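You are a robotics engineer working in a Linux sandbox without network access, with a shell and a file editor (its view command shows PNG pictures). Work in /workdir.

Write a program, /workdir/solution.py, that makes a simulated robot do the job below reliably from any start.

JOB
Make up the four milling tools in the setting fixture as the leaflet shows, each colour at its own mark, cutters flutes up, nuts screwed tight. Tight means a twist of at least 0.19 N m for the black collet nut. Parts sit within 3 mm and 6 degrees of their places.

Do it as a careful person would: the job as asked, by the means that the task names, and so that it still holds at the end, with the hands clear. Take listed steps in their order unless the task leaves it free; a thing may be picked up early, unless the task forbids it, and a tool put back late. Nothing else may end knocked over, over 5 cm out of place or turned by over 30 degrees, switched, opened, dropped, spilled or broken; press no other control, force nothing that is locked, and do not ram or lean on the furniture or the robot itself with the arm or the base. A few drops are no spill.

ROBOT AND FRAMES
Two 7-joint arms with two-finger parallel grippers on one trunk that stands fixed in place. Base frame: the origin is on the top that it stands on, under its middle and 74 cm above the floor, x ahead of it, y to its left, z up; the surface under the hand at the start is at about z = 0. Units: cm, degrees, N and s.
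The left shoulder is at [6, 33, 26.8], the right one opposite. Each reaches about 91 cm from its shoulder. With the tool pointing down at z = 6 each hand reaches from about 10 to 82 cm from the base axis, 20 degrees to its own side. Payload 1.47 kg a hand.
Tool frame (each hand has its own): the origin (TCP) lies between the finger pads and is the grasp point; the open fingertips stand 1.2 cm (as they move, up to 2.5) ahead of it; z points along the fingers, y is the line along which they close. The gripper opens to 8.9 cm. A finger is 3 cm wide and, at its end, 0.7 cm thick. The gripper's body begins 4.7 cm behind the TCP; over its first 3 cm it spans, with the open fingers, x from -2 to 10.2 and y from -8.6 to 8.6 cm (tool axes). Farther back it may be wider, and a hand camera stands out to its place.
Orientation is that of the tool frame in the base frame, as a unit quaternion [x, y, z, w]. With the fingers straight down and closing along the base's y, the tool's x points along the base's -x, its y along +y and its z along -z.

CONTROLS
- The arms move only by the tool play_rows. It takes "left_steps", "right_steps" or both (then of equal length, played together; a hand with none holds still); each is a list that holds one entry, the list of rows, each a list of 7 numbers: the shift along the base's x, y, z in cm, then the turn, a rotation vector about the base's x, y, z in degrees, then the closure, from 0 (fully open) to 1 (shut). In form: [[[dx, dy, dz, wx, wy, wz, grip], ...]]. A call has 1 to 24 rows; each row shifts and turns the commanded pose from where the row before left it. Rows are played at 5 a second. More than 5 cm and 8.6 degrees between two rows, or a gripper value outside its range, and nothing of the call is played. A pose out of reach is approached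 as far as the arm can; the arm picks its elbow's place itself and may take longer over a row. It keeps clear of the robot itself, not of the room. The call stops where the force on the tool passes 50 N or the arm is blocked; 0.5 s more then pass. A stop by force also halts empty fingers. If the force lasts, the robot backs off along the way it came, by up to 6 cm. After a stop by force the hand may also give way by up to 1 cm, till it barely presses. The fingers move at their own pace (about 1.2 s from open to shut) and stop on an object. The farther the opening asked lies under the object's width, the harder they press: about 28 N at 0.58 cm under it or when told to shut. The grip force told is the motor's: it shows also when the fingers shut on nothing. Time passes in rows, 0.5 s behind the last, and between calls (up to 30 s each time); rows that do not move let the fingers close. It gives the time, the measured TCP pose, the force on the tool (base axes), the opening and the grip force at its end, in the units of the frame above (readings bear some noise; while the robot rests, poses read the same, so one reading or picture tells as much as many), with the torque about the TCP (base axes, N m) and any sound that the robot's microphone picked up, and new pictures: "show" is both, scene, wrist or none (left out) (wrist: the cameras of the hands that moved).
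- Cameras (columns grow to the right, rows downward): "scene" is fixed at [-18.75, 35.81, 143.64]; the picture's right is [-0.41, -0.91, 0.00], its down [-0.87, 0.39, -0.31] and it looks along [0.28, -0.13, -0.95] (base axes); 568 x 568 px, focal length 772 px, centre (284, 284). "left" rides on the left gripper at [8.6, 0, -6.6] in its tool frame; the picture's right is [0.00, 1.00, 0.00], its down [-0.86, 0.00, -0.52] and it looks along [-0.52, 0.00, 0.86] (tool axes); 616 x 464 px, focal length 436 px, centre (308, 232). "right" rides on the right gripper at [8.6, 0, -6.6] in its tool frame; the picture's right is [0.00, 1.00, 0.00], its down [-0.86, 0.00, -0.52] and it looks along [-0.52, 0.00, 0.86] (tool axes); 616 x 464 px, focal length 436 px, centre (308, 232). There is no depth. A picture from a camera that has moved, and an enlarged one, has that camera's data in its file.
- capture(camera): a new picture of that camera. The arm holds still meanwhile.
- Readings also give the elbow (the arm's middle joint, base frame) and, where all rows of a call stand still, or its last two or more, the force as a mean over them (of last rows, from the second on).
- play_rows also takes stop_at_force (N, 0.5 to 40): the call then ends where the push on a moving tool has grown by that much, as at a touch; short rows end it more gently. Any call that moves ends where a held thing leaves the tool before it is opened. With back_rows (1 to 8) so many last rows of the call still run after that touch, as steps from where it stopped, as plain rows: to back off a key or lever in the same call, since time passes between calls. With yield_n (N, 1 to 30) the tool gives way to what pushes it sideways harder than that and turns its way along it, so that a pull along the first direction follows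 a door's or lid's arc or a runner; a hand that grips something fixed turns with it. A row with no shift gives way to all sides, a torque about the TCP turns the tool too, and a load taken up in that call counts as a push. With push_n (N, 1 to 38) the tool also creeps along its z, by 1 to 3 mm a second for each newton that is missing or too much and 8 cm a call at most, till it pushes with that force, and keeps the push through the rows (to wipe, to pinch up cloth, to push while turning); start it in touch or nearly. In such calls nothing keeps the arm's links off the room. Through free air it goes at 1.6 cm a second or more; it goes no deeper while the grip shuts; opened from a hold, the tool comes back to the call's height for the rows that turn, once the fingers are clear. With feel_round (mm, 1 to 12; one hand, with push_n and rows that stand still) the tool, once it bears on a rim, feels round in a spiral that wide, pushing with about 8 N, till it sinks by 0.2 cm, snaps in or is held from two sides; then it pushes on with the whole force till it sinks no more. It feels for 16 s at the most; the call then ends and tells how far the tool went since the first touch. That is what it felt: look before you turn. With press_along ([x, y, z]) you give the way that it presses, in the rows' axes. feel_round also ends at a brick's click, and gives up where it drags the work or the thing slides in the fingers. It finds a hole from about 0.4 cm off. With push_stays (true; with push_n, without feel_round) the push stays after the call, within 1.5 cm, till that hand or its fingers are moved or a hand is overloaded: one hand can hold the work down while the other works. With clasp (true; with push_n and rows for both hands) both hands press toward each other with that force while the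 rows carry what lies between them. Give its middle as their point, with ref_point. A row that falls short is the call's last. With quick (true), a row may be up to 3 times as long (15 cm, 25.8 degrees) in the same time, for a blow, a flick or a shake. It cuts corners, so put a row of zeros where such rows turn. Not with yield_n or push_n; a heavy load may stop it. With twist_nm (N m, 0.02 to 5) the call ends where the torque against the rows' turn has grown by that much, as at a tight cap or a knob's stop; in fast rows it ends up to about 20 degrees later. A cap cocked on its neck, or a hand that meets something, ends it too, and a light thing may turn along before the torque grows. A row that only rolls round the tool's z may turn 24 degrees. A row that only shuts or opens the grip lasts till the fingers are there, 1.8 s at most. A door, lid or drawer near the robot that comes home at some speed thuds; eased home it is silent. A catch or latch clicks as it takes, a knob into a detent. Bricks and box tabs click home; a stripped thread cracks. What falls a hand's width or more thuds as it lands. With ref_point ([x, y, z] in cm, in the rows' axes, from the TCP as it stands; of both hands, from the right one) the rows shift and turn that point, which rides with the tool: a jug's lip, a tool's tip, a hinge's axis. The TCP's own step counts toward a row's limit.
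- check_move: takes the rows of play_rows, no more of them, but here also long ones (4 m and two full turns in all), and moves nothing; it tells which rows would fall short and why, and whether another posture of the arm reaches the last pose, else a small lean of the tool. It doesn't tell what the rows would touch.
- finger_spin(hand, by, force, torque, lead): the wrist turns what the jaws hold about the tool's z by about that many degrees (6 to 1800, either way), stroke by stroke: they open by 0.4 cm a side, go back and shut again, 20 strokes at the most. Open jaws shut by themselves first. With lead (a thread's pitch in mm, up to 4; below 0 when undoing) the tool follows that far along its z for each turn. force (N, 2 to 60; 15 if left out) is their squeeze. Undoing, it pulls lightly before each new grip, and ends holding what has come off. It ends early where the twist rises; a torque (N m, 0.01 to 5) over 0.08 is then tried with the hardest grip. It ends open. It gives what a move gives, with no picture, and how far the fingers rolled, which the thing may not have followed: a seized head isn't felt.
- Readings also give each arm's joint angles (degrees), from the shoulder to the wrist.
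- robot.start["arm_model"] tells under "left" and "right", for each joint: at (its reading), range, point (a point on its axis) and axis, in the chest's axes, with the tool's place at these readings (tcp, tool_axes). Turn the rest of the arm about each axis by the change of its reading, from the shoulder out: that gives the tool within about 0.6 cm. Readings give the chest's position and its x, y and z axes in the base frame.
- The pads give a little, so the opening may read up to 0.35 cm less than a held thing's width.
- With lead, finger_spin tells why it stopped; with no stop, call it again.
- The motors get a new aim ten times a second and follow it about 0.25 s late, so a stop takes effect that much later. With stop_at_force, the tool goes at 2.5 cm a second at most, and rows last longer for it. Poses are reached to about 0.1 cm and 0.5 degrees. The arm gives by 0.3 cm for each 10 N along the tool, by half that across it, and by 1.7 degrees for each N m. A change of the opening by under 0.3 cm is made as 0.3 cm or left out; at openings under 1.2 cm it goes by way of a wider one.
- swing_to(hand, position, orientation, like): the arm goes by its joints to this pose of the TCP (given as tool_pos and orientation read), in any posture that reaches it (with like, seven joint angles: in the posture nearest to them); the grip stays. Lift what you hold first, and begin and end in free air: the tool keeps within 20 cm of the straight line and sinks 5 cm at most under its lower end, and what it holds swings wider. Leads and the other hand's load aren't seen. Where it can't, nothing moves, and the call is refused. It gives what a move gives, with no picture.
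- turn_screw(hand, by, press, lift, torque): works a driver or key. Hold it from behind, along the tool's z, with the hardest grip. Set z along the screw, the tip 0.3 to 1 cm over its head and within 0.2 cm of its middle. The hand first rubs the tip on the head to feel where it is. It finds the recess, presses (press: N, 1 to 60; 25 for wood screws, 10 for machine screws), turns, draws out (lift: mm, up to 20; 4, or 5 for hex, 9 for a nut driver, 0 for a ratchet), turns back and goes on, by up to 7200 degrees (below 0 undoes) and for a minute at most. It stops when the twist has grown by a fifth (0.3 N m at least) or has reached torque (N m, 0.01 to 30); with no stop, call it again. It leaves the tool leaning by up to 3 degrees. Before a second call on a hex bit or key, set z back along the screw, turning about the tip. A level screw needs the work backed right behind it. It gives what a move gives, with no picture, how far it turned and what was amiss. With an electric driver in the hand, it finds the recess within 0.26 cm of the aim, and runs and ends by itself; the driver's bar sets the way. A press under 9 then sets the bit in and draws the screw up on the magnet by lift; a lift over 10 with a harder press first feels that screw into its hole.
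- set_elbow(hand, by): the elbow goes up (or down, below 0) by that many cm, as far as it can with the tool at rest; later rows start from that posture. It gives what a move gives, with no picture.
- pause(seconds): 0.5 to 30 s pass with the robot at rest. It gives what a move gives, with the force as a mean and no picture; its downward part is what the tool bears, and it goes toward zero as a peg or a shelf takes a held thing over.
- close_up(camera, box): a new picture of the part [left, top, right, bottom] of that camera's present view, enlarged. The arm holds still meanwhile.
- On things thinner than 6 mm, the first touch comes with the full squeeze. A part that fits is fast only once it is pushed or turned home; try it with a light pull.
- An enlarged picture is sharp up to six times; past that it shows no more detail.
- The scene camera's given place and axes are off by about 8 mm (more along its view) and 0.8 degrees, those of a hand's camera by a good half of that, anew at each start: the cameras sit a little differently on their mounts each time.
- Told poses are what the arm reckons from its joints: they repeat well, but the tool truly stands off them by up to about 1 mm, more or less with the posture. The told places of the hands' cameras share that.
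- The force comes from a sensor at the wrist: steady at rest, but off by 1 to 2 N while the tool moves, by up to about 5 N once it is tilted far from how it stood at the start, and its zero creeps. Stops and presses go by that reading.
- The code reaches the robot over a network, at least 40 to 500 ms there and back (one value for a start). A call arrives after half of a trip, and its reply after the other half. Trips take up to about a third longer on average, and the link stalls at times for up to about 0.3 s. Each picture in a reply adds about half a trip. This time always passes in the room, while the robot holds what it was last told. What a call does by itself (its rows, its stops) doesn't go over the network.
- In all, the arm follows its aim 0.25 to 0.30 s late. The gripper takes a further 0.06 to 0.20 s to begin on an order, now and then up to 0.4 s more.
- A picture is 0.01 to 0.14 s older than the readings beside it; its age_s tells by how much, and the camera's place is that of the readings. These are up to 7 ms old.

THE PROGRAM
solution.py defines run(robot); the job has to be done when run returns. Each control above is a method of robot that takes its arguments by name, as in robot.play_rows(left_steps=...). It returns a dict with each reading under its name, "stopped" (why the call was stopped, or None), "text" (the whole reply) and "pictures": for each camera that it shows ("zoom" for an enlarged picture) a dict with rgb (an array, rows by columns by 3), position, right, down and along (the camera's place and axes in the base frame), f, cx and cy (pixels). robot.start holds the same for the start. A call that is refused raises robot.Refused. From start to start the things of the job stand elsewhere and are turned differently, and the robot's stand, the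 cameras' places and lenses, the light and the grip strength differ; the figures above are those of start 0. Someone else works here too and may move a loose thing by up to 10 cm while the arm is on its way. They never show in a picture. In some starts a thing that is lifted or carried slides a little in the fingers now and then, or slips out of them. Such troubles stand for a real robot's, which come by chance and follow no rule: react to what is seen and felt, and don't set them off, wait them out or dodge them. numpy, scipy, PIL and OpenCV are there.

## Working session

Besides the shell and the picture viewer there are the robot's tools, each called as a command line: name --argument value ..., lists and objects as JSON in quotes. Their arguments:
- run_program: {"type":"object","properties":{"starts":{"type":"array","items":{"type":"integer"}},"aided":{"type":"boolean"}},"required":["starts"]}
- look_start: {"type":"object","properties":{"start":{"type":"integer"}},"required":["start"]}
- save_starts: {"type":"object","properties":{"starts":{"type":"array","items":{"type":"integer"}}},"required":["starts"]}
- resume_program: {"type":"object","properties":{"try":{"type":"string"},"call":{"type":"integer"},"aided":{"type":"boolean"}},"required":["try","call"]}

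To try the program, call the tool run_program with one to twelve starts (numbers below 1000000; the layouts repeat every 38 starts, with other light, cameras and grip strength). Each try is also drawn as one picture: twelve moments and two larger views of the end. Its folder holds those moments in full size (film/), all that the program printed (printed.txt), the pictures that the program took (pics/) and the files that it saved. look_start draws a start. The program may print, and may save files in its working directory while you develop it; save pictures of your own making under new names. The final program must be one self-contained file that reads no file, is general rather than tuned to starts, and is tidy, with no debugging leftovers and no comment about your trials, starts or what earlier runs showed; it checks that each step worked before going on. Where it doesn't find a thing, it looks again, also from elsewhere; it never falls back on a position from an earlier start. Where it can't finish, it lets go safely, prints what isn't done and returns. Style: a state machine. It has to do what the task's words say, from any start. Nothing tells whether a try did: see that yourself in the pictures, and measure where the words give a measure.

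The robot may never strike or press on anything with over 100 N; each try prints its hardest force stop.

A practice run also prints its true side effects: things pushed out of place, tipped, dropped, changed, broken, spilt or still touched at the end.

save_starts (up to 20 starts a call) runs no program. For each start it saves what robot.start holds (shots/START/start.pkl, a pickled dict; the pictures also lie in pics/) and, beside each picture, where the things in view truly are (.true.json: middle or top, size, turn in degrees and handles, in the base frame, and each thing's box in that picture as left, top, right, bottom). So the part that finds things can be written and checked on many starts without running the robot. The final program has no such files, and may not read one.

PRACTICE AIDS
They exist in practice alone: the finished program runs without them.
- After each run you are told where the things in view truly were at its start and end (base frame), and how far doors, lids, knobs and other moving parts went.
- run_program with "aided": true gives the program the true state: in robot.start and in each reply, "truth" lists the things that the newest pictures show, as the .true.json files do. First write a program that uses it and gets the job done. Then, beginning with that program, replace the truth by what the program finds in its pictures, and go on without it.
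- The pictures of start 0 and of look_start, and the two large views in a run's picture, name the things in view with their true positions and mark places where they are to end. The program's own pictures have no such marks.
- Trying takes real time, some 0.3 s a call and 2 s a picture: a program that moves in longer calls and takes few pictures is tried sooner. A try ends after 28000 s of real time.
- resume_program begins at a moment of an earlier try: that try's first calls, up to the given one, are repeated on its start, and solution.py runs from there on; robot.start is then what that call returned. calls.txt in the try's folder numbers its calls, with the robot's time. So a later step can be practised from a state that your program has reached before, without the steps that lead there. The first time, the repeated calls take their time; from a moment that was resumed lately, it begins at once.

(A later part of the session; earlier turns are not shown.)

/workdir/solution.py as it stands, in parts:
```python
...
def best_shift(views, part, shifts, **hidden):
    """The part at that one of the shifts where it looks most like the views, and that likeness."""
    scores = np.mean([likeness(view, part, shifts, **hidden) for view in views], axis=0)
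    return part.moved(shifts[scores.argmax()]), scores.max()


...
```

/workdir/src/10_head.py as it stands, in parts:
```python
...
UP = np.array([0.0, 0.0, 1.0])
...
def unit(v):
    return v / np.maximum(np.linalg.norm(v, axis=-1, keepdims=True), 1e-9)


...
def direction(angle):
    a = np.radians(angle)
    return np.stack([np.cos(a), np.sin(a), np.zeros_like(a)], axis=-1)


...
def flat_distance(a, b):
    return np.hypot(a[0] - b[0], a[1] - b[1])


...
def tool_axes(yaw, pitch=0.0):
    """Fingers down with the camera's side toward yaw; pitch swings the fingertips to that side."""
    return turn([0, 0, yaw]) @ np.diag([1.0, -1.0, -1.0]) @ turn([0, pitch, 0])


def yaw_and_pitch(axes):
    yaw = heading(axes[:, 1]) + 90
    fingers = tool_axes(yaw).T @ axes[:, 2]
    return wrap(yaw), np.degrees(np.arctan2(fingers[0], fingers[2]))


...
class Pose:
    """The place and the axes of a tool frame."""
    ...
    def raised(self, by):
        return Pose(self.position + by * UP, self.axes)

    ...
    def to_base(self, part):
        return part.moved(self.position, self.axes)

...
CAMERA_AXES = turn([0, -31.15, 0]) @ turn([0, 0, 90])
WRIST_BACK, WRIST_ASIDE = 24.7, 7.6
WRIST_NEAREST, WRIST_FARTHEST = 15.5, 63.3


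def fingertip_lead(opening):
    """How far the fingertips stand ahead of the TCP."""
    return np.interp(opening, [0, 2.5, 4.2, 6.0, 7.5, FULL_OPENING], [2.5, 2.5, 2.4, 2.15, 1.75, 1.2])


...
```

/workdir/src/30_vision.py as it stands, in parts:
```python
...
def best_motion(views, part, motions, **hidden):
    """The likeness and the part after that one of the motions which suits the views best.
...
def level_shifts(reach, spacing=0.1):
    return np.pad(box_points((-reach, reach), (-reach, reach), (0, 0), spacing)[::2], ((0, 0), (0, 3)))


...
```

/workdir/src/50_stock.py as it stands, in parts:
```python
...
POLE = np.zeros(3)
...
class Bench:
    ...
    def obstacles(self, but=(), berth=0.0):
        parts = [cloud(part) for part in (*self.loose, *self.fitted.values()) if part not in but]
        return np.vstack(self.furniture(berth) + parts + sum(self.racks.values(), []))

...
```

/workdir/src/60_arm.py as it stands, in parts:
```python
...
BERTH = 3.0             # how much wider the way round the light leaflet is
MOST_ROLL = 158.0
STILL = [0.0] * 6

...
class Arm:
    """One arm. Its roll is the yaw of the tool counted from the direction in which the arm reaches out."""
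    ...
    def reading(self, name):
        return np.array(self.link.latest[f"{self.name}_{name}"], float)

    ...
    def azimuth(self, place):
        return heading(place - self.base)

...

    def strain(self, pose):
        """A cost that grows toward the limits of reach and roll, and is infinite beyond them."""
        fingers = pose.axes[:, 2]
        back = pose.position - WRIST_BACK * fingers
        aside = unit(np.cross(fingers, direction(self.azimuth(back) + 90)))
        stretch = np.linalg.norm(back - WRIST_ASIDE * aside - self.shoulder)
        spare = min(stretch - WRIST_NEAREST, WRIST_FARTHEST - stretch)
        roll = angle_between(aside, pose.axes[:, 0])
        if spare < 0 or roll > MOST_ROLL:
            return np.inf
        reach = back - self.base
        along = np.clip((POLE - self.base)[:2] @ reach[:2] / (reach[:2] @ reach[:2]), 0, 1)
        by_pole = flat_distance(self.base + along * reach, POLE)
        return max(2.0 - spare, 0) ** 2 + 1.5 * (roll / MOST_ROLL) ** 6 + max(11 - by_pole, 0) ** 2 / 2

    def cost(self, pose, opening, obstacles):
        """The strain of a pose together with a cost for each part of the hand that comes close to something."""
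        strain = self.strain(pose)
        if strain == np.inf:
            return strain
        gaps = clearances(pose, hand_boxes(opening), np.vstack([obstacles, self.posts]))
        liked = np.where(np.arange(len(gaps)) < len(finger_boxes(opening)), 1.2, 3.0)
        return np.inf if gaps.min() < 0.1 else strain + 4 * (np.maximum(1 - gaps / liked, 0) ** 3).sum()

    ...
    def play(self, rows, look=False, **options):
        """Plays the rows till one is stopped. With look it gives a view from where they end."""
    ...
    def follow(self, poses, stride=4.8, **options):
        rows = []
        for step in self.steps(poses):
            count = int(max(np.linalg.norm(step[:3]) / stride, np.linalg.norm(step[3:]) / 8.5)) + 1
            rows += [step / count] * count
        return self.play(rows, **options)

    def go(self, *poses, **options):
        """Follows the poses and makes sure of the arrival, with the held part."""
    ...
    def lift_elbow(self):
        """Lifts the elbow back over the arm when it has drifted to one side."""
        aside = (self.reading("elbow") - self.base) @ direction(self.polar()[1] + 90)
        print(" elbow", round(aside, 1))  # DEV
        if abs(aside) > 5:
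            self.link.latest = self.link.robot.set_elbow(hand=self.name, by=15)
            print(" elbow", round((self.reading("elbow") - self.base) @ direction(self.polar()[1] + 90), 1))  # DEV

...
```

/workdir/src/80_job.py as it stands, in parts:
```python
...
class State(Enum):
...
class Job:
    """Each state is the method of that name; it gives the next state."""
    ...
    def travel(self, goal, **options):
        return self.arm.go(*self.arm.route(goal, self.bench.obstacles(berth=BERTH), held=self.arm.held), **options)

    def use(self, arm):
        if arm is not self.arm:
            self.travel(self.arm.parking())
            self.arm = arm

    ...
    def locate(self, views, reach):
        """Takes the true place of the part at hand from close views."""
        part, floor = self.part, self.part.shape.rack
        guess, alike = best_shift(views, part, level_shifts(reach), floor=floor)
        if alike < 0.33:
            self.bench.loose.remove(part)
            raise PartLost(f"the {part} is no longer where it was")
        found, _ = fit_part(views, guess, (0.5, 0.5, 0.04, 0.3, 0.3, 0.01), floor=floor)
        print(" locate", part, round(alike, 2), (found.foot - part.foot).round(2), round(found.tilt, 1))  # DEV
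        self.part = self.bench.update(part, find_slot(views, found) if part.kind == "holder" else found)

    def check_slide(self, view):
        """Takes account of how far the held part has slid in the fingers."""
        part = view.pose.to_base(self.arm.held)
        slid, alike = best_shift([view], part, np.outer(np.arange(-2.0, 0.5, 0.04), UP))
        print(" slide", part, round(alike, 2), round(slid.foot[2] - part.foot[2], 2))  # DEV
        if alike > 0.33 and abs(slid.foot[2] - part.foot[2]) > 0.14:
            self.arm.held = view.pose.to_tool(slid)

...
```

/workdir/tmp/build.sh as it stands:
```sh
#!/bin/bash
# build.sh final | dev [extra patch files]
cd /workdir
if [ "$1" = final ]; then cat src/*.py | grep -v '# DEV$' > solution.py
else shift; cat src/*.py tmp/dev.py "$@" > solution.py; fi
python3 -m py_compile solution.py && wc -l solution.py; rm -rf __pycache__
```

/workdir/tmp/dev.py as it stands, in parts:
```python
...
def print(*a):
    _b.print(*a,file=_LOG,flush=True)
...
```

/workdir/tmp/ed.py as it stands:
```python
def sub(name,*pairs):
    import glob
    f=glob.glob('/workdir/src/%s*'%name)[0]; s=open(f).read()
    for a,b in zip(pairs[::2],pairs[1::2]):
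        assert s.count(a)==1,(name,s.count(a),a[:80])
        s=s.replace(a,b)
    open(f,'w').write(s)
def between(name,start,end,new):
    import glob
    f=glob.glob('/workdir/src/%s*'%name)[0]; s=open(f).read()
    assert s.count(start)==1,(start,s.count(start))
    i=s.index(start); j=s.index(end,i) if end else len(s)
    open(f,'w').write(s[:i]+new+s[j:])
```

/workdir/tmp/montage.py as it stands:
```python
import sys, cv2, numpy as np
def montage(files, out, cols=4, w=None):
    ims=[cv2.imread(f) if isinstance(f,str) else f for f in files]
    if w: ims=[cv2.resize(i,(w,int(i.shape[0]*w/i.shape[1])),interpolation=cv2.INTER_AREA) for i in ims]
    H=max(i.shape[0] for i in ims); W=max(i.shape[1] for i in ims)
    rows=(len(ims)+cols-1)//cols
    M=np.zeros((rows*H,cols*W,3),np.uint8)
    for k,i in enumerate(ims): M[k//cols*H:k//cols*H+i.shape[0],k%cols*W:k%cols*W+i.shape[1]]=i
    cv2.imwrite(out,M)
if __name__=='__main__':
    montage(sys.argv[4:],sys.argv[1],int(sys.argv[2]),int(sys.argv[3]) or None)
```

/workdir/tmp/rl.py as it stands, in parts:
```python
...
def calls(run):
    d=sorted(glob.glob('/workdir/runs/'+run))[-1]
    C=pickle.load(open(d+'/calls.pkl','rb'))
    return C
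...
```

View /workdir/start0/pics/000_scene.png

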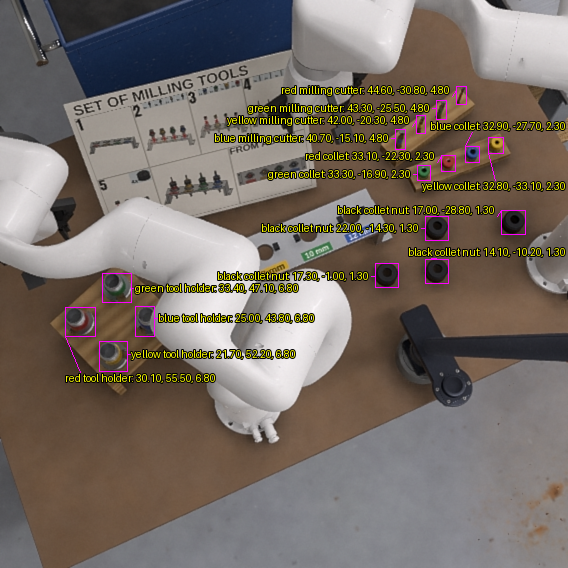

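```bash
cd /workdir/tmp && python3 - <<'E'
from ed import *
sub('80','guess, alike = best_shift(views, part, level_shifts(reach), floor=floor)','alike, guess = best_motion(views, part, level_shifts(reach), floor=floor)',
'slid, alike = best_shift([view], part, np.outer(np.arange(-2.0, 0.5, 0.04), UP))','alike, slid = best_motion([view], part, np.outer(np.arange(-2.0, 0.5, 0.04), [0, 0, 1, 0, 0, 0]))')
E
./build.sh final; cat rl.py p_drops.py f1.py; cat f0.txt f1.txt | cut -c1-150
```

```text
1544 solution.py
import pickle, glob, cv2, numpy as np
def calls(run):
    d=sorted(glob.glob('/workdir/runs/'+run))[-1]
    C=pickle.load(open(d+'/calls.pkl','rb'))
    return C
def dec(p): return dict(p,rgb=cv2.imdecode(p['rgb'],1)) if p['rgb'].ndim<3 else p
def shots(run):
    "yield (call no, arm, picture, last readings, truth)"
    last=None
    for n,(name,k,r) in enumerate(calls(run)):
        if 'time_s' in r: last=r
        for c,p in r.get('pictures',{}).items():
            if n: yield n,k.get('camera',c),dec(p),last,r.get('truth')
_RNG=np.random.default_rng()
_GHOSTS=[]
_obst=Bench.obstacles
Bench.obstacles=lambda s,*a,**k:np.vstack([_obst(s,*a,**k),*_GHOSTS])
_DONE=set()
def _choose(s):
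    for s.kind,s.colour in product(KINDS,COLOURS):
        st=s.kind,s.colour
        if st in _DONE or st in s.bench.fitted or s.troubles.get(st,0)>=1 or not s.candidates(): continue
        return State.APPROACH
    return State.FINISH
Job.choose=_choose
_carry=Job.carry
def carry(s):
    if len(s.bench.stack(s.colour))==KINDS.index(s.kind) and _RNG.random()<{'holder':.6,'collet':.25,'cutter':.2,'nut':0}[s.kind]: return _carry(s)
    goal=s.goal(); arm=s.arm; _DONE.add((s.kind,s.colour))
    pose=bring(grasp_pose(goal,s.plan.fit_yaw,s.plan.pitch),arm.held,goal).raised(plunge(goal))
    rows=[]
    for step in arm.steps(arm.route(pose,s.bench.obstacles(berth=BERTH),held=arm.held)):
        count=int(max(np.linalg.norm(step[:3])/4.8,np.linalg.norm(step[3:])/8.5))+1; rows+=[step/count]*count
    rows=rows[:24]; k=_RNG.integers(1,len(rows)); w=arm.held.shape.width
    at=arm.pose.position+np.sum(rows[:k],axis=0)[:3]
    arm.opening=w+1.5
    a=arm.arguments(rows)
    for r in a[arm.name+'_steps'][0][:k]: r[6]=1.0
    arm.held=None; arm.link.latest=_SPY.play_rows(**a); arm.play([STILL]*10)
    return search(s,at)
Job.carry=carry
_NUTS=[]
def search(s,at):
    def seen():
        out=[]
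        for _,_,r in _SPY.calls[n0:]:
            for t in r.get('truth') or []:
                if t['name'].endswith(s.kind) and t['name'].split()[0] in (s.colour,'black'):
                    if s.kind!='nut' or all(flat_distance(t['centre'],p)>1 for p in _NUTS+[q.foot for q in s.bench.loose if q.kind=='nut']): out.append(t)
        return out
    n0=len(_SPY.calls)
    s.look_around(at*[1,1,0],44.,(-90,0,90)); _SPY.capture(camera='scene')
    if seen():
        c=np.array(seen()[-1]['centre'])
        if c[2]>-1:
            _GHOSTS.append(circle(c,5 if s.kind=='holder' else 2,c[2]+4))
            s.use(min(s.arms,key=lambda arm:abs(flat_distance(c,arm.base)-38)-8*(arm is s.arm)))
            s.look_around(c,26.,(-120,-40,40,120))
        t=seen()[-1]; _NUTS.append(t['centre'])
        print(' DROP',s.colour,s.kind,'at',at.round(),'->',t['centre'],'tilt',t['tilt'],'went %.0f'%flat_distance(at,t['centre']),'crept %.1f'%flat_distance(seen()[0]['centre'],t['centre']),'fx',s.bench.fixture.to_local(t['centre'])[:2].round())
    else: print(' DROP',s.colour,s.kind,'at',at.round(),'UNSEEN')
    return State.CHOOSE
Job.report=lambda s:None
from drops import *
import sys,pickle
out=[];ims=[]
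for i,d in enumerate(drops()):
    if i%2!=int(sys.argv[1]): continue
    t0=time.time(); vs=d['close']
    S=[(s,p) for s,p in sightings(vs,d['kind'],d['colour']) if np.linalg.norm(p-d['centre'])<5]
    if not S: print(i,d['run'],d['kind'],'none'); continue
    s,p=find_pose(vs,d['kind'],d['colour'],S[0][1])
    L=sorted(likeness(v,p,np.zeros((1,6)))[0] for v in vs)[::-1]
    e=p.at(p.shape.length/2)-d['centre']
    print(i,d['run'],d['colour'][:3],d['kind'][:3],'sup %.1f off %.1f'%(S[0][0],np.linalg.norm(S[0][1]-p.middle)),'s %.2f'%s,np.array(L),'err %.2f dz %.2f'%(np.linalg.norm(e),e[2]),'tilt %.0f/%.0f'%(p.tilt,d['tilt']),'%.0fs'%(time.time()-t0),'BAD'*int(np.linalg.norm(e)>.3 or abs(p.tilt-d['tilt'])>5),flush=True)
    out.append((i,(p.kind,p.colour,p.foot,p.axis,None)))
pickle.dump(out,open('poses%s.pkl'%sys.argv[1],'wb'))
0 118 red hol sup 1.9 off 1.4 s 0.70 [0.72 0.68] err 0.14 dz -0.01 tilt 68/68 7s 
2 118 blu hol sup 3.4 off 0.5 s 0.68 [0.73 0.71 0.67 0.63] err 0.11 dz 0.01 tilt 90/90 16s 
4 118 yel col sup 3.9 off 0.4 s 0.73 [0.88 0.73 0.69 0.6 ] err 0.06 dz 0.04 tilt 83/82 7s 
6 118 blu col sup 3.1 off 0.6 s 0.64 [0.82 0.71 0.65 0.15] err 0.13 dz 0.10 tilt 71/71 6s 
8 118 yel cut sup 3.8 off 0.1 s 0.69 [0.72 0.72 0.71 0.58] err 0.04 dz -0.00 tilt 76/75 5s 
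10 118 blu cut sup 3.9 off 0.7 s 0.61 [0.64 0.62 0.59 0.59] err 0.03 dz 0.03 tilt 0/0 6s 
12 119 yel hol sup 3.5 off 1.0 s 0.56 [0.61 0.58 0.57 0.5 ] err 0.07 dz 0.07 tilt 76/76 14s 
14 119 red col sup 3.6 off 0.6 s 0.60 [0.73 0.69 0.64 0.19] err 0.18 dz 0.12 tilt 82/82 5s 
16 119 gre col sup 3.9 off 0.2 s 0.87 [0.88 0.87 0.87 0.85] err 0.09 dz 0.01 tilt 0/0 5s 
18 119 cutter none
20 119 gre cut sup 2.9 off 0.4 s 0.59 [0.73 0.66 0.64 0.04] err 0.08 dz -0.06 tilt 89/90 6s 
22 120 red col sup 2.9 off 0.6 s 0.64 [0.86 0.75 0.6  0.  ] err 0.04 dz -0.01 tilt 83/82 6s 
24 120 gre col sup 3.9 off 0.2 s 0.89 [0.93 0.91 0.87 0.84] err 0.06 dz 0.03 tilt 1/0 6s 
26 120 yel cut sup 3.8 off 0.3 s 0.72 [0.78 0.72 0.72 0.64] err 0.09 dz 0.01 tilt 90/90 5s 
28 120 blu cut sup 2.0 off 0.4 s 0.71 [0.74 0.69] err 0.12 dz 0.05 tilt 90/90 4s 
30 121 red col sup 2.6 off 0.8 s 0.78 [0.88 0.86 0.73 0.62] err 0.07 dz 0.01 tilt 44/45 5s 
32 121 blu col sup 3.9 off 0.1 s 0.78 [0.88 0.85 0.68 0.68] err 0.06 dz 0.00 tilt 60/59 6s 
34 121 blu cut sup 3.9 off 0.5 s 0.61 [0.75 0.66 0.62 0.31] err 0.05 dz 0.04 tilt 90/90 5s 
36 122 red col sup 3.5 off 0.5 s 0.66 [0.76 0.74 0.71 0.31] err 0.06 dz 0.02 tilt 84/82 6s 
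38 122 red cut sup 3.8 off 0.1 s 0.73 [0.75 0.72 0.72 0.72] err 0.03 dz 0.00 tilt 90/90 5s 
40 122 bla nut sup 2.0 off 0.5 s 0.82 [0.83 0.81] err 0.05 dz 0.00 tilt 0/0 2s 
42 124 yel hol sup 3.9 off 2.0 s 0.71 [0.73 0.72 0.72 0.65] err 0.08 dz 0.04 tilt 0/0 16s 
44 124 yel col sup 2.9 off 0.4 s 0.66 [0.86 0.76 0.65 0.08] err 0.06 dz 0.03 tilt 82/82 7s 
46 124 red cut sup 3.9 off 0.1 s 0.71 [0.76 0.73 0.69 0.68] err 0.03 dz -0.02 tilt 105/105 4s 
48 124 gre cut sup 3.7 off 0.1 s 0.70 [0.76 0.72 0.67 0.66] err 0.07 dz 0.04 tilt 110/110 6s 
1 118 gre hol sup 2.7 off 1.4 s 0.65 [0.66 0.65 0.64] err 0.18 dz 0.09 tilt 75/76 14s 
3 118 red col sup 2.9 off 0.3 s 0.62 [0.77 0.75 0.63 0.05] err 0.12 dz 0.06 tilt 83/82 6s 
5 118 gre col sup 3.8 off 0.3 s 0.70 [0.79 0.73 0.68 0.57] err 0.04 dz 0.01 tilt 83/82 7s 
7 118 red cut sup 3.9 off 0.1 s 0.74 [0.76 0.74 0.73 0.72] err 0.03 dz 0.01 tilt 90/90 5s 
9 118 gre cut sup 2.9 off 0.1 s 0.58 [0.7  0.68 0.61 0.06] err 0.07 dz 0.05 tilt 90/90 6s 
11 119 red hol sup 3.3 off 0.5 s 0.62 [0.66 0.63 0.61 0.59] err 0.08 dz -0.01 tilt 90/90 14s 
13 119 blu hol sup 1.9 off 1.2 s 0.47 [0.65 0.11] err 0.83 dz -0.80 tilt 6/0 9s BAD
15 119 yel col sup 2.9 off 0.3 s 0.70 [0.8  0.68 0.62] err 0.03 dz -0.03 tilt 82/82 4s 
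17 119 blu col sup 3.8 off 0.4 s 0.71 [0.84 0.7  0.66 0.63] err 0.08 dz 0.06 tilt 82/82 6s 
19 119 yel cut sup 3.8 off 0.2 s 0.69 [0.74 0.67 0.67 0.66] err 0.09 dz -0.01 tilt 90/90 5s 
21 119 blu cut sup 3.7 off 0.4 s 0.57 [0.72 0.61 0.55 0.35] err 0.10 dz 0.03 tilt 90/90 5s 
23 120 yel col sup 3.4 off 0.7 s 0.66 [0.87 0.72 0.69 0.06] err 0.01 dz 0.00 tilt 83/82 6s 
25 120 red cut sup 3.9 off 0.1 s 0.72 [0.74 0.74 0.72 0.68] err 0.08 dz -0.02 tilt 90/90 6s 
27 120 gre cut sup 3.8 off 0.2 s 0.67 [0.74 0.69 0.65 0.57] err 0.04 dz -0.00 tilt 91/90 7s 
29 121 yel hol sup 3.3 off 0.6 s 0.67 [0.7  0.69 0.68 0.59] err 0.15 dz 0.11 tilt 76/76 13s 
31 121 yel col sup 3.0 off 0.1 s 0.73 [0.88 0.85 0.8  0.04] err 0.08 dz 0.03 tilt 0/0 6s 
33 121 yel cut sup 3.7 off 0.3 s 0.73 [0.79 0.76 0.69 0.68] err 0.08 dz 0.04 tilt 90/90 5s 
35 122 blu hol sup 3.4 off 1.5 s 0.64 [0.67 0.67 0.62 0.6 ] err 0.12 dz 0.08 tilt 75/75 15s 
37 122 gre col sup 3.9 off 0.8 s 0.35 [0.7  0.11 0.05 0.04] err 1.61 dz -1.33 tilt 171/180 7s BAD
39 122 gre cut sup 3.7 off 0.2 s 0.72 [0.79 0.71 0.71 0.68] err 0.05 dz -0.01 tilt 91/90 6s 
41 122 bla nut sup 3.9 off 1.9 s 0.63 [0.7  0.68 0.63 0.5 ] err 0.33 dz 0.33 tilt 1/180 6s BAD
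43 124 red col sup 1.6 off 1.5 s 0.28 [ 0.56  0.02 -0.02 -0.04] err 1.36 dz 1.17 tilt 175/180 5s BAD
45 124 blu col sup 3.7 off 0.5 s 0.69 [0.8  0.73 0.63 0.57] err 0.06 dz 0.03 tilt 82/82 5s 
47 124 yel cut sup 3.9 off 0.1 s 0.70 [0.73 0.72 0.67 0.67] err 0.09 dz 0.05 tilt 90/90 6s 
49 124 blu cut sup 1.4 off 0.4 s 0.40 [ 0.7  -0.01 -0.04] err 0.77 dz -0.67 tilt 108/90 3s BAD
```

run_program --starts '[144]'

```text
start 144: the program ran to its end; ended at 790 s after 423 calls; force stops 0; side effects: none; picture: runs/017_start144/film.png
truly, at the start (base frame, cm): red tool holder middle [38.6, 26.9, 6.8], turned -65.0 degrees; red collet middle [30.7, -47.6, 2.3], turned -83.0 degrees; red milling cutter middle [43.4, -60.9, 4.8], turned -105.0 degrees; yellow tool holder middle [29.6, 27.0, 6.8], turned -130.0 degrees; yellow collet middle [32.0, -58.3, 2.3], turned -83.0 degrees; yellow milling cutter middle [46.2, -50.4, 4.8], turned -105.0 degrees; green tool holder middle [38.5, 17.9, 6.8], turned -20.0 degrees; green collet middle [30.0, -42.2, 2.3], turned -83.0 degrees; green milling cutter middle [44.8, -55.7, 4.8], turned -105.0 degrees; blue tool holder middle [29.5, 18.0, 6.8], turned -80.0 degrees; blue collet middle [31.3, -52.9, 2.3], turned -83.0 degrees; blue milling cutter middle [47.7, -45.2, 4.8], turned -105.0 degrees; black collet nut middle [18.3, -41.6, 1.3], turned 86.0 degrees; black collet nut middle [14.3, -50.1, 1.3], turned 104.0 degrees; black collet nut middle [21.8, -54.9, 1.3], turned 65.0 degrees; holder stand middle [34.1, 22.4, 3.9], turned -90.0 degrees
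truly, at the end (base frame, cm): red tool holder middle [29.0, -1.5, 6.8], turned -91.0 degrees; red collet middle [29.0, -1.4, 12.3], turned -4.0 degrees; red milling cutter middle [29.0, -1.4, 14.6], turned -13.0 degrees; yellow tool holder middle [29.0, -10.4, 6.8], turned 89.0 degrees; yellow collet middle [29.0, -10.4, 12.3], turned 52.0 degrees; yellow milling cutter middle [29.0, -10.4, 14.6], turned -32.0 degrees; green tool holder middle [29.0, -19.5, 6.8], turned -91.0 degrees; green milling cutter middle [28.9, -19.5, 14.6], turned -47.0 degrees; blue tool holder middle [29.0, -28.5, 6.8], turned -91.0 degrees; blue milling cutter middle [29.0, -28.4, 14.6], turned -32.0 degrees; black collet nut middle [29.0, -1.5, 13.0], turned -165.0 degrees; black collet nut middle [29.0, -10.4, 13.0], turned -46.0 degrees; black collet nut middle [29.0, -19.5, 13.0], turned -109.0 degrees; black collet nut middle [29.0, -28.5, 13.0], turned 103.0 degrees; collet block middle [31.0, -50.2, 0.9], turned -83.0 degrees; cutter block middle [45.4, -53.0, 1.4], turned -106.0 degrees
All four tools are made up.
```

```bash
cd /workdir/tmp && cat > p_touch.py <<'E'
def _choose(s):
    print(' model',[(j['range']) for j in _SPY.start['arm_model']['left']['joints']] if 'joints' in _SPY.start['arm_model']['left'] else _SPY.start['arm_model']['left'])
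    ob=s.bench.obstacles()
    best=min(((sum(arm.cost(Pose(np.array([x,y,3.6]),tool_axes(arm.azimuth(np.array([x,y,0.])),p)),2.6,ob) for p in (-30,0,60,70)),i,x,y) for i,arm in enumerate(s.arms) for x in np.arange(10.,60,4) for y in np.arange(-70.,70,4)))
    print(' best',best)
    s.use(s.arms[best[1]]); arm=s.arm; at=np.array([best[2],best[3],4.2])
    for op in (2.6,7.0):
      arm.opening=op
      for p in (-30,-20,-10,0,10,20,30,45,60,70) if op<3 else (70,60,45,0,-30):
        pose=Pose(at,tool_axes(arm.azimuth(at),p))
        s.travel(pose.raised(3)); arm.go(pose,look=p in(0,60))
        arm.follow([pose.raised(-3.3)],stride=0.14,stop_at_force=3)
        arm.play([STILL]*2)
        z=arm.pose.position[2]; f=arm.reading('force')[2]; pp=yaw_and_pitch(arm.pose.axes)[1]
        print(' TOUCH',op,'pitch %.1f z %.2f F %.1f model %.2f'%(pp,z,f,fingertip_lead(op)*np.cos(np.radians(pp))+1.5*abs(np.sin(np.radians(pp)))),arm.reading('joint angles').round())
        arm.follow([pose.raised(3)])
    return State.FINISH
Job.choose=_choose
E
./build.sh dev tmp/p_touch.py
```

```text
1629 solution.py
```

run_program --starts '[1]' --aided true

```text
start 1: the program ran to its end; ended at 666 s after 337 calls; force stops 0; side effects: none; picture: runs/018_start1/film.png
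truly, at the start (base frame, cm): red tool holder middle [40.1, 56.4, 6.8], turned -33.0 degrees; red collet middle [33.3, -21.9, 2.3], turned -101.0 degrees; red milling cutter middle [44.8, -26.5, 4.8], turned -99.0 degrees; yellow tool holder middle [32.5, 51.7, 6.8], turned -98.0 degrees; yellow collet middle [31.3, -32.5, 2.3], turned -101.0 degrees; yellow milling cutter middle [46.6, -15.8, 4.8], turned -99.0 degrees; green tool holder middle [44.9, 48.8, 6.8], turned 12.0 degrees; green collet middle [34.3, -16.6, 2.3], turned -101.0 degrees; green milling cutter middle [45.7, -21.1, 4.8], turned -99.0 degrees; blue tool holder middle [37.2, 44.0, 6.8], turned -48.0 degrees; blue collet middle [32.3, -27.2, 2.3], turned -101.0 degrees; blue milling cutter middle [47.4, -10.5, 4.8], turned -99.0 degrees; black collet nut middle [13.5, 2.8, 1.3], turned 59.0 degrees; black collet nut middle [12.3, -11.0, 1.3], turned 83.0 degrees; black collet nut middle [14.1, -17.7, 1.3], turned 77.0 degrees; black collet nut middle [20.3, -33.1, 1.3], turned 55.0 degrees
truly, at the end (base frame, cm): red tool holder middle [40.1, 56.4, 6.8], turned -33.0 degrees; red collet middle [33.3, -21.9, 2.3], turned -101.0 degrees; red milling cutter middle [44.8, -26.5, 4.8], turned -99.0 degrees; yellow tool holder middle [32.5, 51.7, 6.8], turned -98.0 degrees; yellow collet middle [31.3, -32.5, 2.3], turned -101.0 degrees; yellow milling cutter middle [46.6, -15.8, 4.8], turned -99.0 degrees; green tool holder middle [44.9, 48.8, 6.8], turned 12.0 degrees; green collet middle [34.3, -16.6, 2.3], turned -101.0 degrees; green milling cutter middle [45.7, -21.1, 4.8], turned -99.0 degrees; blue tool holder middle [37.2, 44.0, 6.8], turned -48.0 degrees; blue collet middle [32.3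, -27.2, 2.3], turned -101.0 degrees; blue milling cutter middle [47.4, -10.5, 4.8], turned -99.0 degrees; black collet nut middle [13.5, 2.8, 1.3], turned 59.0 degrees; black collet nut middle [12.3, -11.0, 1.3], turned 83.0 degrees; black collet nut middle [14.1, -17.7, 1.3], turned 77.0 degrees; black collet nut middle [20.3, -33.1, 1.3], turned 55.0 degrees
choose, None None: the right hand did not get there: out of reach
choose, None None: the right hand did not get there: out of reach
choose, None None: the right hand did not get there: out of reach
choose, None None: the right hand did not get there: out of reach
Not done: red holder not fitted, yellow holder not fitted, green holder not fitted, blue holder not fitted, red collet not fitted, yellow collet not fitted, greREAL 406 CPU 12
```

```bash
cd /workdir && grep -E "TOUCH|best|model" runs/018_start1/log.txt | cut -c1-400
```

```text
 model {'at': [-51.05, -21.56, 11.34, 116.58, 4.02, 84.5, 139.01], 'range': [[-175.0, 175.0], [-116.0, 118.0], [-175.0, 175.0], [-3.0, 181.0], [-175.0, 175.0], [-95.0, 178.0], [-175.0, 175.0]], 'point': [[6.0, 33.0, 0.0], [6.0, 33.0, 0.0], [-0.77, 24.63, 27.25], [3.04, 27.7, 29.15], [29.74, 50.07, 33.62], [29.74, 50.07, 33.62], [35.49, 55.07, 23.94]], 'axis': [[0.0, 0.0, -1.0], [-0.7777, 0.6287, 0
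 best (np.float64(0.6497470097805004), 1, np.float64(30.0), np.float64(-70.0))
 TOUCH 2.6 pitch -29.8 z 0.81 F 0.4 model 2.91 [  81.  -52. -129.  101.  -35.   79.   24.]
 TOUCH 2.6 pitch -19.6 z 0.91 F 0.0 model 2.85 [  75.  -45. -126.  112.  -38.   66.   26.]
 TOUCH 2.6 pitch -9.9 z 0.92 F 0.2 model 2.71 [  69.  -39. -125.  123.  -42.   52.   29.]
 TOUCH 2.6 pitch 0.2 z 0.94 F 0.3 model 2.50 [  66.  -34. -125.  132.  -48.   38.   34.]
 TOUCH 2.6 pitch 10.0 z 0.81 F 0.3 model 2.72 [  67.  -28. -130.  138.  -59.   22.   44.]
 TOUCH 2.6 pitch 19.8 z 0.84 F 0.1 model 2.85 [  77.  -24. -145.  140.  -86.    8.   69.]
 TOUCH 2.6 pitch 29.9 z 0.80 F 0.2 model 2.91 [  75.  -26. -142.  137. -134.   10.  116.]
 TOUCH 2.6 pitch 45.0 z 0.95 F 0.4 model 2.82 [  58.  -32. -124.  146. -162.   30.  137.]
 TOUCH 2.6 pitch 59.4 z 3.05 F 0.4 model 2.56 [  24.  -78. -115.  156. -175.   52.   94.]
 model {'at': [-51.05, -21.56, 11.34, 116.58, 4.02, 84.5, 139.01], 'range': [[-175.0, 175.0], [-116.0, 118.0], [-175.0, 175.0], [-3.0, 181.0], [-175.0, 175.0], [-95.0, 178.0], [-175.0, 175.0]], 'point': [[6.0, 33.0, 0.0], [6.0, 33.0, 0.0], [-0.77, 24.63, 27.25], [3.04, 27.7, 29.15], [29.74, 50.07, 33.62], [29.74, 50.07, 33.62], [35.49, 55.07, 23.94]], 'axis': [[0.0, 0.0, -1.0], [-0.7777, 0.6287, 0
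 best (np.float64(0.6497470097805004), 1, np.float64(30.0), np.float64(-70.0))
 TOUCH 2.6 pitch -30.0 z 0.86 F 0.3 model 2.91 [  70.  -72. -108.   98.  -55.   95.   37.]
 TOUCH 2.6 pitch -20.1 z 0.92 F 0.3 model 2.86 [  62.  -69. -105.  109.  -60.   85.   40.]
 TOUCH 2.6 pitch -10.1 z 0.86 F 0.1 model 2.72 [  55.  -68. -103.  120.  -69.   76.   44.]
 TOUCH 2.6 pitch 0.0 z 0.75 F 0.2 model 2.49 [  48.  -67. -102.  128.  -78.   67.   49.]
 TOUCH 2.6 pitch 9.9 z 0.86 F 0.3 model 2.71 [  43.  -67. -102.  136.  -90.   60.   55.]
 TOUCH 2.6 pitch 20.1 z 1.07 F 0.2 model 2.86 [  37.  -67. -103.  142. -104.   53.   63.]
 TOUCH 2.6 pitch 30.2 z 0.82 F 0.2 model 2.91 [  34.  -68. -106.  146. -122.   50.   72.]
 TOUCH 2.6 pitch 44.8 z 0.89 F 0.1 model 2.83 [  29.  -74. -111.  151. -151.   50.   85.]
 TOUCH 2.6 pitch 58.8 z 2.45 F 0.2 model 2.57 [  18.  -90. -118.  155. -175.   52.   80.]
 model {'at': [-51.05, -21.56, 11.34, 116.58, 4.02, 84.5, 139.01], 'range': [[-175.0, 175.0], [-116.0, 118.0], [-175.0, 175.0], [-3.0, 181.0], [-175.0, 175.0], [-95.0, 178.0], [-175.0, 175.0]], 'point': [[6.0, 33.0, 0.0], [6.0, 33.0, 0.0], [-0.77, 24.63, 27.25], [3.04, 27.7, 29.15], [29.74, 50.07, 33.62], [29.74, 50.07, 33.62], [35.49, 55.07, 23.94]], 'axis': [[0.0, 0.0, -1.0], [-0.7777, 0.6287, 0
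 best (np.float64(0.6497470097805004), 1, np.float64(30.0), np.float64(-70.0))
 TOUCH 2.6 pitch -29.8 z 0.74 F 0.3 model 2.91 [  69.  -73. -107.   99.  -56.   95.   37.]
 TOUCH 2.6 pitch -19.9 z 0.80 F 0.2 model 2.86 [  62.  -71. -104.  110.  -62.   86.   40.]
 TOUCH 2.6 pitch -10.3 z 1.04 F 0.3 model 2.72 [  55.  -70. -102.  119.  -69.   78.   44.]
 TOUCH 2.6 pitch -0.2 z 0.85 F 0.2 model 2.50 [  48.  -69. -101.  128.  -79.   69.   49.]
 TOUCH 2.6 pitch 10.1 z 1.00 F 0.0 model 2.72 [  42.  -69. -101.  136.  -91.   62.   55.]
 TOUCH 2.6 pitch 20.1 z 0.90 F 0.1 model 2.86 [  37.  -69. -102.  142. -106.   55.   63.]
 TOUCH 2.6 pitch 30.1 z 0.77 F 0.3 model 2.91 [  33.  -71. -105.  146. -123.   52.   71.]
 TOUCH 2.6 pitch 44.8 z 1.11 F 0.1 model 2.83 [  28.  -75. -110.  152. -150.   51.   83.]
 TOUCH 2.6 pitch 59.2 z 2.94 F 0.2 model 2.57 [  19.  -87. -117.  155. -175.   52.   83.]
 model {'at': [-51.05, -21.56, 11.34, 116.58, 4.02, 84.5, 139.01], 'range': [[-175.0, 175.0], [-116.0, 118.0], [-175.0, 175.0], [-3.0, 181.0], [-175.0, 175.0], [-95.0, 178.0], [-175.0, 175.0]], 'point': [[6.0, 33.0, 0.0], [6.0, 33.0, 0.0], [-0.77, 24.63, 27.25], [3.04, 27.7, 29.15], [29.74, 50.07, 33.62], [29.74, 50.07, 33.62], [35.49, 55.07, 23.94]], 'axis': [[0.0, 0.0, -1.0], [-0.7777, 0.6287, 0
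 best (np.float64(0.6497470097805004), 1, np.float64(30.0), np.float64(-70.0))
 TOUCH 2.6 pitch -30.1 z 0.89 F 0.1 model 2.91 [  68.  -79. -101.   98.  -61.  101.   40.]
 TOUCH 2.6 pitch -19.9 z 0.80 F 0.0 model 2.86 [ 60. -79. -99. 109. -68.  93.  43.]
 TOUCH 2.6 pitch -9.9 z 0.78 F 0.1 model 2.71 [ 53. -78. -97. 119. -76.  85.  46.]
 TOUCH 2.6 pitch -0.3 z 0.82 F 0.1 model 2.50 [ 47. -78. -97. 128. -85.  78.  50.]
 TOUCH 2.6 pitch 10.2 z 0.77 F 0.1 model 2.72 [ 40. -79. -98. 136. -96.  71.  55.]
 TOUCH 2.6 pitch 19.7 z 0.96 F 0.1 model 2.85 [  35.  -80.  -99.  142. -108.   66.   60.]
 TOUCH 2.6 pitch 30.0 z 0.88 F 0.1 model 2.91 [  30.  -81. -103.  148. -125.   60.   65.]
 TOUCH 2.6 pitch 45.0 z 1.02 F 0.2 model 2.82 [  24.  -85. -111.  153. -151.   56.   74.]
 TOUCH 2.6 pitch 59.6 z 2.92 F 0.1 model 2.56 [  25.  -75. -115.  155. -176.   51.   97.]
 model {'at': [-51.05, -21.56, 11.34, 116.58, 4.02, 84.5, 139.01], 'range': [[-175.0, 175.0], [-116.0, 118.0], [-175.0, 175.0], [-3.0, 181.0], [-175.0, 175.0], [-95.0, 178.0], [-175.0, 175.0]], 'point': [[6.0, 33.0, 0.0], [6.0, 33.0, 0.0], [-0.77, 24.63, 27.25], [3.04, 27.7, 29.15], [29.74, 50.07, 33.62], [29.74, 50.07, 33.62], [35.49, 55.07, 23.94]], 'axis': [[0.0, 0.0, -1.0], [-0.7777, 0.6287, 0
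 best (np.float64(0.6497470097805004), 1, np.float64(30.0), np.float64(-70.0))
 TOUCH 2.6 pitch -30.0 z 0.85 F 0.2 model 2.91 [  72.  -65. -114.   99.  -49.   89.   34.]
 TOUCH 2.6 pitch -19.8 z 0.82 F 0.2 model 2.85 [  64.  -62. -111.  110.  -54.   78.   37.]
 TOUCH 2.6 pitch -9.7 z 0.85 F 0.2 model 2.71 [  57.  -59. -108.  120.  -62.   68.   41.]
 TOUCH 2.6 pitch 0.3 z 0.85 F 0.1 model 2.50 [  51.  -56. -107.  129.  -71.   57.   46.]
 TOUCH 2.6 pitch 9.8 z 0.84 F 0.3 model 2.71 [  46.  -55. -107.  136.  -83.   48.   54.]
 TOUCH 2.6 pitch 19.9 z 0.85 F 0.1 model 2.86 [  42.  -54. -108.  141. -100.   41.   66.]
 TOUCH 2.6 pitch 29.9 z 0.88 F 0.0 model 2.91 [  39.  -56. -109.  145. -121.   39.   80.]
 TOUCH 2.6 pitch 45.1 z 0.86 F 0.3 model 2.82 [  34.  -63. -112.  150. -152.   44.   96.]
 TOUCH 2.6 pitch 58.1 z 1.70 F 0.2 model 2.59 [  31.  -69. -116.  154. -175.   52.  105.]
 model {'at': [-51.05, -21.56, 11.34, 116.58, 4.02, 84.5, 139.01], 'range': [[-175.0, 175.0], [-116.0, 118.0], [-175.0, 175.0], [-3.0, 181.0], [-175.0, 175.0], [-95.0, 178.0], [-175.0, 175.0]], 'point': [[6.0, 33.0, 0.0], [6.0, 33.0, 0.0], [-0.77, 24.63, 27.25], [3.04, 27.7, 29.15], [29.74, 50.07, 33.62], [29.74, 50.07, 33.62], [35.49, 55.07, 23.94]], 'axis': [[0.0, 0.0, -1.0], [-0.7777, 0.6287, 0
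 best (np.float64(0.6497470097805004), 1, np.float64(30.0), np.float64(-70.0))
 TOUCH 2.6 pitch -30.0 z 0.87 F 0.2 model 2.91 [  69.  -72. -107.   98.  -56.   95.   37.]
 TOUCH 2.6 pitch -20.1 z 0.82 F 0.3 model 2.86 [  62.  -70. -105.  110.  -61.   85.   40.]
 TOUCH 2.6 pitch -10.0 z 1.02 F 0.4 model 2.72 [  55.  -68. -102.  120.  -69.   76.   44.]
 TOUCH 2.6 pitch 0.0 z 1.08 F 0.3 model 2.50 [  48.  -68. -101.  128.  -78.   68.   49.]
 TOUCH 2.6 pitch 10.0 z 0.95 F 0.1 model 2.72 [  42.  -67. -101.  136.  -90.   60.   55.]
 TOUCH 2.6 pitch 19.8 z 0.84 F 0.3 model 2.86 [  38.  -68. -103.  142. -105.   54.   63.]
 TOUCH 2.6 pitch 30.2 z 0.87 F 0.2 model 2.91 [  34.  -69. -105.  146. -123.   50.   72.]
 TOUCH 2.6 pitch 45.0 z 0.82 F 0.3 model 2.82 [  29.  -74. -111.  151. -151.   50.   85.]
 TOUCH 2.6 pitch 59.3 z 2.98 F 0.4 model 2.56 [  22.  -81. -116.  155. -175.   52.   91.]
```

```bash
cd /workdir/tmp && python3 - <<'E'
from ed import *
sub('10','''WRIST_BACK, WRIST_ASIDE = 24.7, 7.6
WRIST_NEAREST, WRIST_FARTHEST = 15.5, 63.3
''','')
sub('60','''MOST_ROLL = 158.0
''','''UPPER_ARM, FOREARM, FOREARM_KINK = 29.77, 35.12, 12.75
WRIST_BACK, WRIST_ASIDE = 24.7, 7.6
WRIST_NEAREST, WRIST_FARTHEST, MOST_ROLL = 15.5, 63.3, 158.0
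''')
between('60','    def strain(self, pose):','    def cost(','''    def posture(self, pose):
        """With the elbow on top: the wrist's place, its bend, and the roll of forearm and hand."""
        fingers = pose.axes[:, 2]
        back = pose.position - WRIST_BACK * fingers
        forearm = direction(self.azimuth(back))
        for _ in range(3):
            aside = unit(forearm - (forearm @ fingers) * fingers)
            reach = back - WRIST_ASIDE * aside - self.shoulder
            stretch, outward = np.sqrt(reach @ reach), unit(reach * [1, 1, 0])
            cosine = (stretch ** 2 + FOREARM ** 2 - UPPER_ARM ** 2) / (2 * stretch * FOREARM)
            slope = np.arcsin(reach[2] / stretch) - np.arccos(min(cosine, 1)) - np.radians(FOREARM_KINK)
            forearm = np.cos(slope) * outward + np.sin(slope) * UP
        bent, under = unit(fingers - (fingers @ forearm) * forearm), np.sin(slope) * outward - np.cos(slope) * UP
        cosines = [forearm @ fingers, bent @ under, aside @ pose.axes[:, 0]]
        return self.shoulder + reach, *np.degrees(np.arccos(np.clip(cosines, -1, 1)))

    def strain(self, pose):
        """A cost that grows toward the limits of the joints, and is infinite beyond them."""
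        wrist, bend, *rolls = self.posture(pose)
        stretch = np.linalg.norm(wrist - self.shoulder)
        spare = min(stretch - WRIST_NEAREST, WRIST_FARTHEST - stretch)
        if spare < 0 or max(rolls) > MOST_ROLL:
            return np.inf
        reach = wrist - self.base
        along = np.clip((POLE - self.base)[:2] @ reach[:2] / (reach[:2] @ reach[:2]), 0, 1)
        crowding = max(11 - flat_distance(self.base + along * reach, POLE), 0) ** 2 / 2
        return max(2.0 - spare, 0) ** 2 + 1.5 * (max(rolls) / MOST_ROLL) ** 6 + crowding

''')
E
cat > k1.py <<'E'
from lib import *
class L: latest={'chest position':[0,0,26.8]}
A={n:Arm(L,n) for n in('left','right')}
rows=[]
for run in ['015_start105','015_start106','015_start108','015_start110','015_start117','016_start124']:
    for name,k,r in calls(run):
        if 'time_s' not in r: continue
        n='left' if 'left_steps' in k or k.get('hand')=='left' else 'right'; a=A[n]
        pose=Pose(np.array(r[n+'_tool_pos']),Rotation.from_quat(r[n+'_orientation']).as_matrix())
        w,b,j5,j7=a.posture(pose); j=r[n+'_joint angles']
        aside=(np.array(r[n+'_elbow'])-a.base)@direction(a.azimuth(w)+90)
        rows.append([aside,b,j[5],j5,abs(j[4]),j7,abs(j[6]),flat_distance(pose.position,a.base),pose.position[2],yaw_and_pitch(pose.axes)[1],a.strain(pose),np.linalg.norm(w-a.shoulder),j[3]])
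R=np.array(rows); print(len(R),'aside pct',np.percentile(abs(R[:,0]),[50,75,90,99]))
for lo,hi in((0,2),(2,6),(6,12),(12,40)):
    S=R[(abs(R[:,0])>=lo)&(abs(R[:,0])<hi)]
    print(lo,hi,len(S),[np.percentile(abs(S[:,i]-S[:,i+1]),[50,90,100]).round() for i in(1,3,5)])
print(R[np.argsort(R[:,2])[:200:16]].round(1))
print(R[R[:,10]>5][::4].round(1)[:12])
t=time.time()
for _ in range(1000): a.strain(pose)
print(time.time()-t)
E
python3 k1.py
```

```text
2194 aside pct [ 2.63  5.46  8.99 18.2 ]
0 2 923 [array([0., 0., 2.]), array([2., 4., 8.]), array([2., 3., 6.])]
2 6 819 [array([1., 2., 4.]), array([ 8., 17., 29.]), array([ 7., 11., 16.])]
6 12 339 [array([3., 5., 9.]), array([18., 26., 45.]), array([15., 19., 30.])]
12 40 113 [array([ 9., 20., 29.]), array([32., 49., 62.]), array([27., 37., 48.])]
[[  0.4  22.4  22.4   0.1   2.2  29.   30.6  28.1   3.2   0.1   0.   20.5 167.2]
 [  1.   28.   28.    0.9   3.7  15.5  18.7  27.9   5.2   0.1   0.   20.5 167.3]
 [ -3.4  27.7  28.5   0.2  15.   70.7  60.5  27.9   5.2   0.    0.   20.3 167.3]
 [ -2.   28.7  29.    0.5   7.6  49.9  44.4  27.2   5.2   0.    0.   20.  168.2]
 [ -5.5  29.3  31.2   0.2  22.7  40.4  25.1  26.1   5.4  -0.1   0.   18.8 169.9]
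 [ -4.5  33.4  34.4   0.   15.7  77.   65.7  30.4   7.4  -0.1   0.   23.5 161.3]
 [ -4.7  34.7  35.9   0.   16.1  77.   65.3  30.4   8.    0.    0.   23.5 161.1]
 [ -1.8  37.   37.2   1.1   7.8   0.4   4.2  20.1   3.4 -10.    0.2  17.  173.9]
 [ -6.5  35.4  37.8   0.   23.   41.   24.8  26.    7.4   0.    0.   19.1 169.2]
 [  0.7  38.9  38.9   0.7   2.6  35.   36.4  43.3   8.8   0.2   0.   36.4 135.2]
 [  2.1  39.3  39.4   0.4   6.1  59.9  64.6  44.8   8.8  -0.2   0.   37.8 132.2]
 [ -4.9  39.2  40.3   0.1  15.5  71.7  60.4  27.8   9.3   0.1   0.   21.4 165.2]
 [  0.   41.3  41.3   0.5   0.6  22.2  22.3  47.6   8.8  -0.    0.   40.6 125.9]]
[[ -7.7  87.1  89.2   0.1  14.5 163.8 150.6  41.   38.   -0.2   inf  48.9 104.9]]
0.09839439392089844
```

```bash
cd /workdir/tmp && cat > p_touch.py <<'E'
def _choose(s):
    ob=s.bench.obstacles()
    spots=[s.bench.fixture.to_base([x,y,4.2-7.8]) for x in np.arange(-18.,15,4) for y in np.arange(-44.,45,4)]
    best=min(((sum(arm.cost(Pose(q,tool_axes(arm.azimuth(q)+roll,p)),2.6,ob) for p in (-30,0,60,70)),i,j,roll) for i,arm in enumerate(s.arms) for j,q in enumerate(spots) for roll in(-90,90)))
    print(' best',best,spots[best[2]])
    s.use(s.arms[best[1]]); arm=s.arm; at=spots[best[2]]
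    for op in (2.6,7.0):
      arm.opening=op
      for p in (-30,-20,-10,0,10,20,30,45,60,70) if op<3 else (60,45,0,-20):
       try:
        pose=Pose(at,tool_axes(arm.azimuth(at)+best[3],p))
        s.travel(pose.raised(3)); arm.lift_elbow(); arm.go(pose,look=p in(0,60))
        arm.follow([pose.raised(-3.3)],stride=0.14,stop_at_force=3)
        arm.play([STILL]*2)
        z=arm.pose.position[2]; f=arm.reading('force')[2]; pp=yaw_and_pitch(arm.pose.axes)[1]
        print(' TOUCH',op,'pitch %.1f z %.2f F %.1f model %.2f'%(pp,z,f,fingertip_lead(op)*np.cos(np.radians(pp))+1.5*abs(np.sin(np.radians(pp)))),arm.reading('joint angles').round(),np.round(arm.posture(arm.pose)[1:]))
        arm.follow([pose.raised(3)])
       except Trouble as t: print(' TOUCH',t)
    return State.FINISH
Job.choose=_choose
Job.report=lambda s:None
E
./build.sh dev tmp/p_touch.py
```

```text
1645 solution.py
```

run_program --starts '[1]' --aided true

```text
start 1: the program ran to its end; ended at 127 s after 57 calls; force stops 0; side effects: none; picture: runs/019_start1/film.png
truly, at the start (base frame, cm): red tool holder middle [40.1, 56.4, 6.8], turned -33.0 degrees; red collet middle [33.3, -21.9, 2.3], turned -101.0 degrees; red milling cutter middle [44.8, -26.5, 4.8], turned -99.0 degrees; yellow tool holder middle [32.5, 51.7, 6.8], turned -98.0 degrees; yellow collet middle [31.3, -32.5, 2.3], turned -101.0 degrees; yellow milling cutter middle [46.6, -15.8, 4.8], turned -99.0 degrees; green tool holder middle [44.9, 48.8, 6.8], turned 12.0 degrees; green collet middle [34.3, -16.6, 2.3], turned -101.0 degrees; green milling cutter middle [45.7, -21.1, 4.8], turned -99.0 degrees; blue tool holder middle [37.2, 44.0, 6.8], turned -48.0 degrees; blue collet middle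 [32.3, -27.2, 2.3], turned -101.0 degrees; blue milling cutter middle [47.4, -10.5, 4.8], turned -99.0 degrees; black collet nut middle [13.5, 2.8, 1.3], turned 59.0 degrees; black collet nut middle [12.3, -11.0, 1.3], turned 83.0 degrees; black collet nut middle [14.1, -17.7, 1.3], turned 77.0 degrees; black collet nut middle [20.3, -33.1, 1.3], turned 55.0 degrees
truly, at the end (base frame, cm): red tool holder middle [40.1, 56.4, 6.8], turned -33.0 degrees; red collet middle [33.3, -21.9, 2.3], turned -101.0 degrees; red milling cutter middle [44.8, -26.5, 4.8], turned -99.0 degrees; yellow collet middle [31.3, -32.5, 2.3], turned -101.0 degrees; yellow milling cutter middle [46.6, -15.8, 4.8], turned -99.0 degrees; green tool holder middle [44.9, 48.8, 6.8], turned 12.0 degrees; green collet middle [34.3, -16.6, 2.3], turned -101.0 degrees; green milling cutter middle [45.7, -21.1, 4.8], turned -99.0 degrees; blue tool holder middle [37.2, 44.0, 6.8], turned -48.0 degrees; blue collet middle [32.3, -27.2, 2.3], turned -101.0 degrees; blue milling cutter middle [47.4, -10.5, 4.8], turned -99.0 degrees; black collet nut middle [13.5, 2.8, 1.3], turned 59.0 degrees; black collet nut middle [12.3, -11.0, 1.3], turned 83.0 degrees; black collet nut middle [14.1, -17.7, 1.3], turned 77.0 degrees; black collet nut middle [20.3, -33.1, 1.3], turned 55.0 degrees; holder stand middle [38.7, 50.2, 3.9], turned -58.0 degrees
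REAL 98 CPU 7
```

```bash
cd /workdir && grep -E "TOUCH|best" runs/019_start1/log.txt | cut -c1-200 | head -30
```

```text
 best (inf, 0, 0, -90) [ 10.73353024 -28.80484541   4.20000398]
 TOUCH the left hand did not get there: out of reach
 TOUCH the left hand did not get there: out of reach
 TOUCH the left hand did not get there: out of reach
 TOUCH the left hand did not get there: out of reach
 TOUCH the left hand did not get there: out of reach
 TOUCH the left hand did not get there: out of reach
 TOUCH the left hand did not get there: out of reach
 TOUCH the left hand did not get there: out of reach
 TOUCH the left hand did not get there: out of reach
 TOUCH the left hand did not get there: out of reach
 TOUCH the left hand did not get there: out of reach
 TOUCH the left hand did not get there: out of reach
 TOUCH the left hand did not get there: out of reach
 TOUCH the left hand did not get there: out of reach
```

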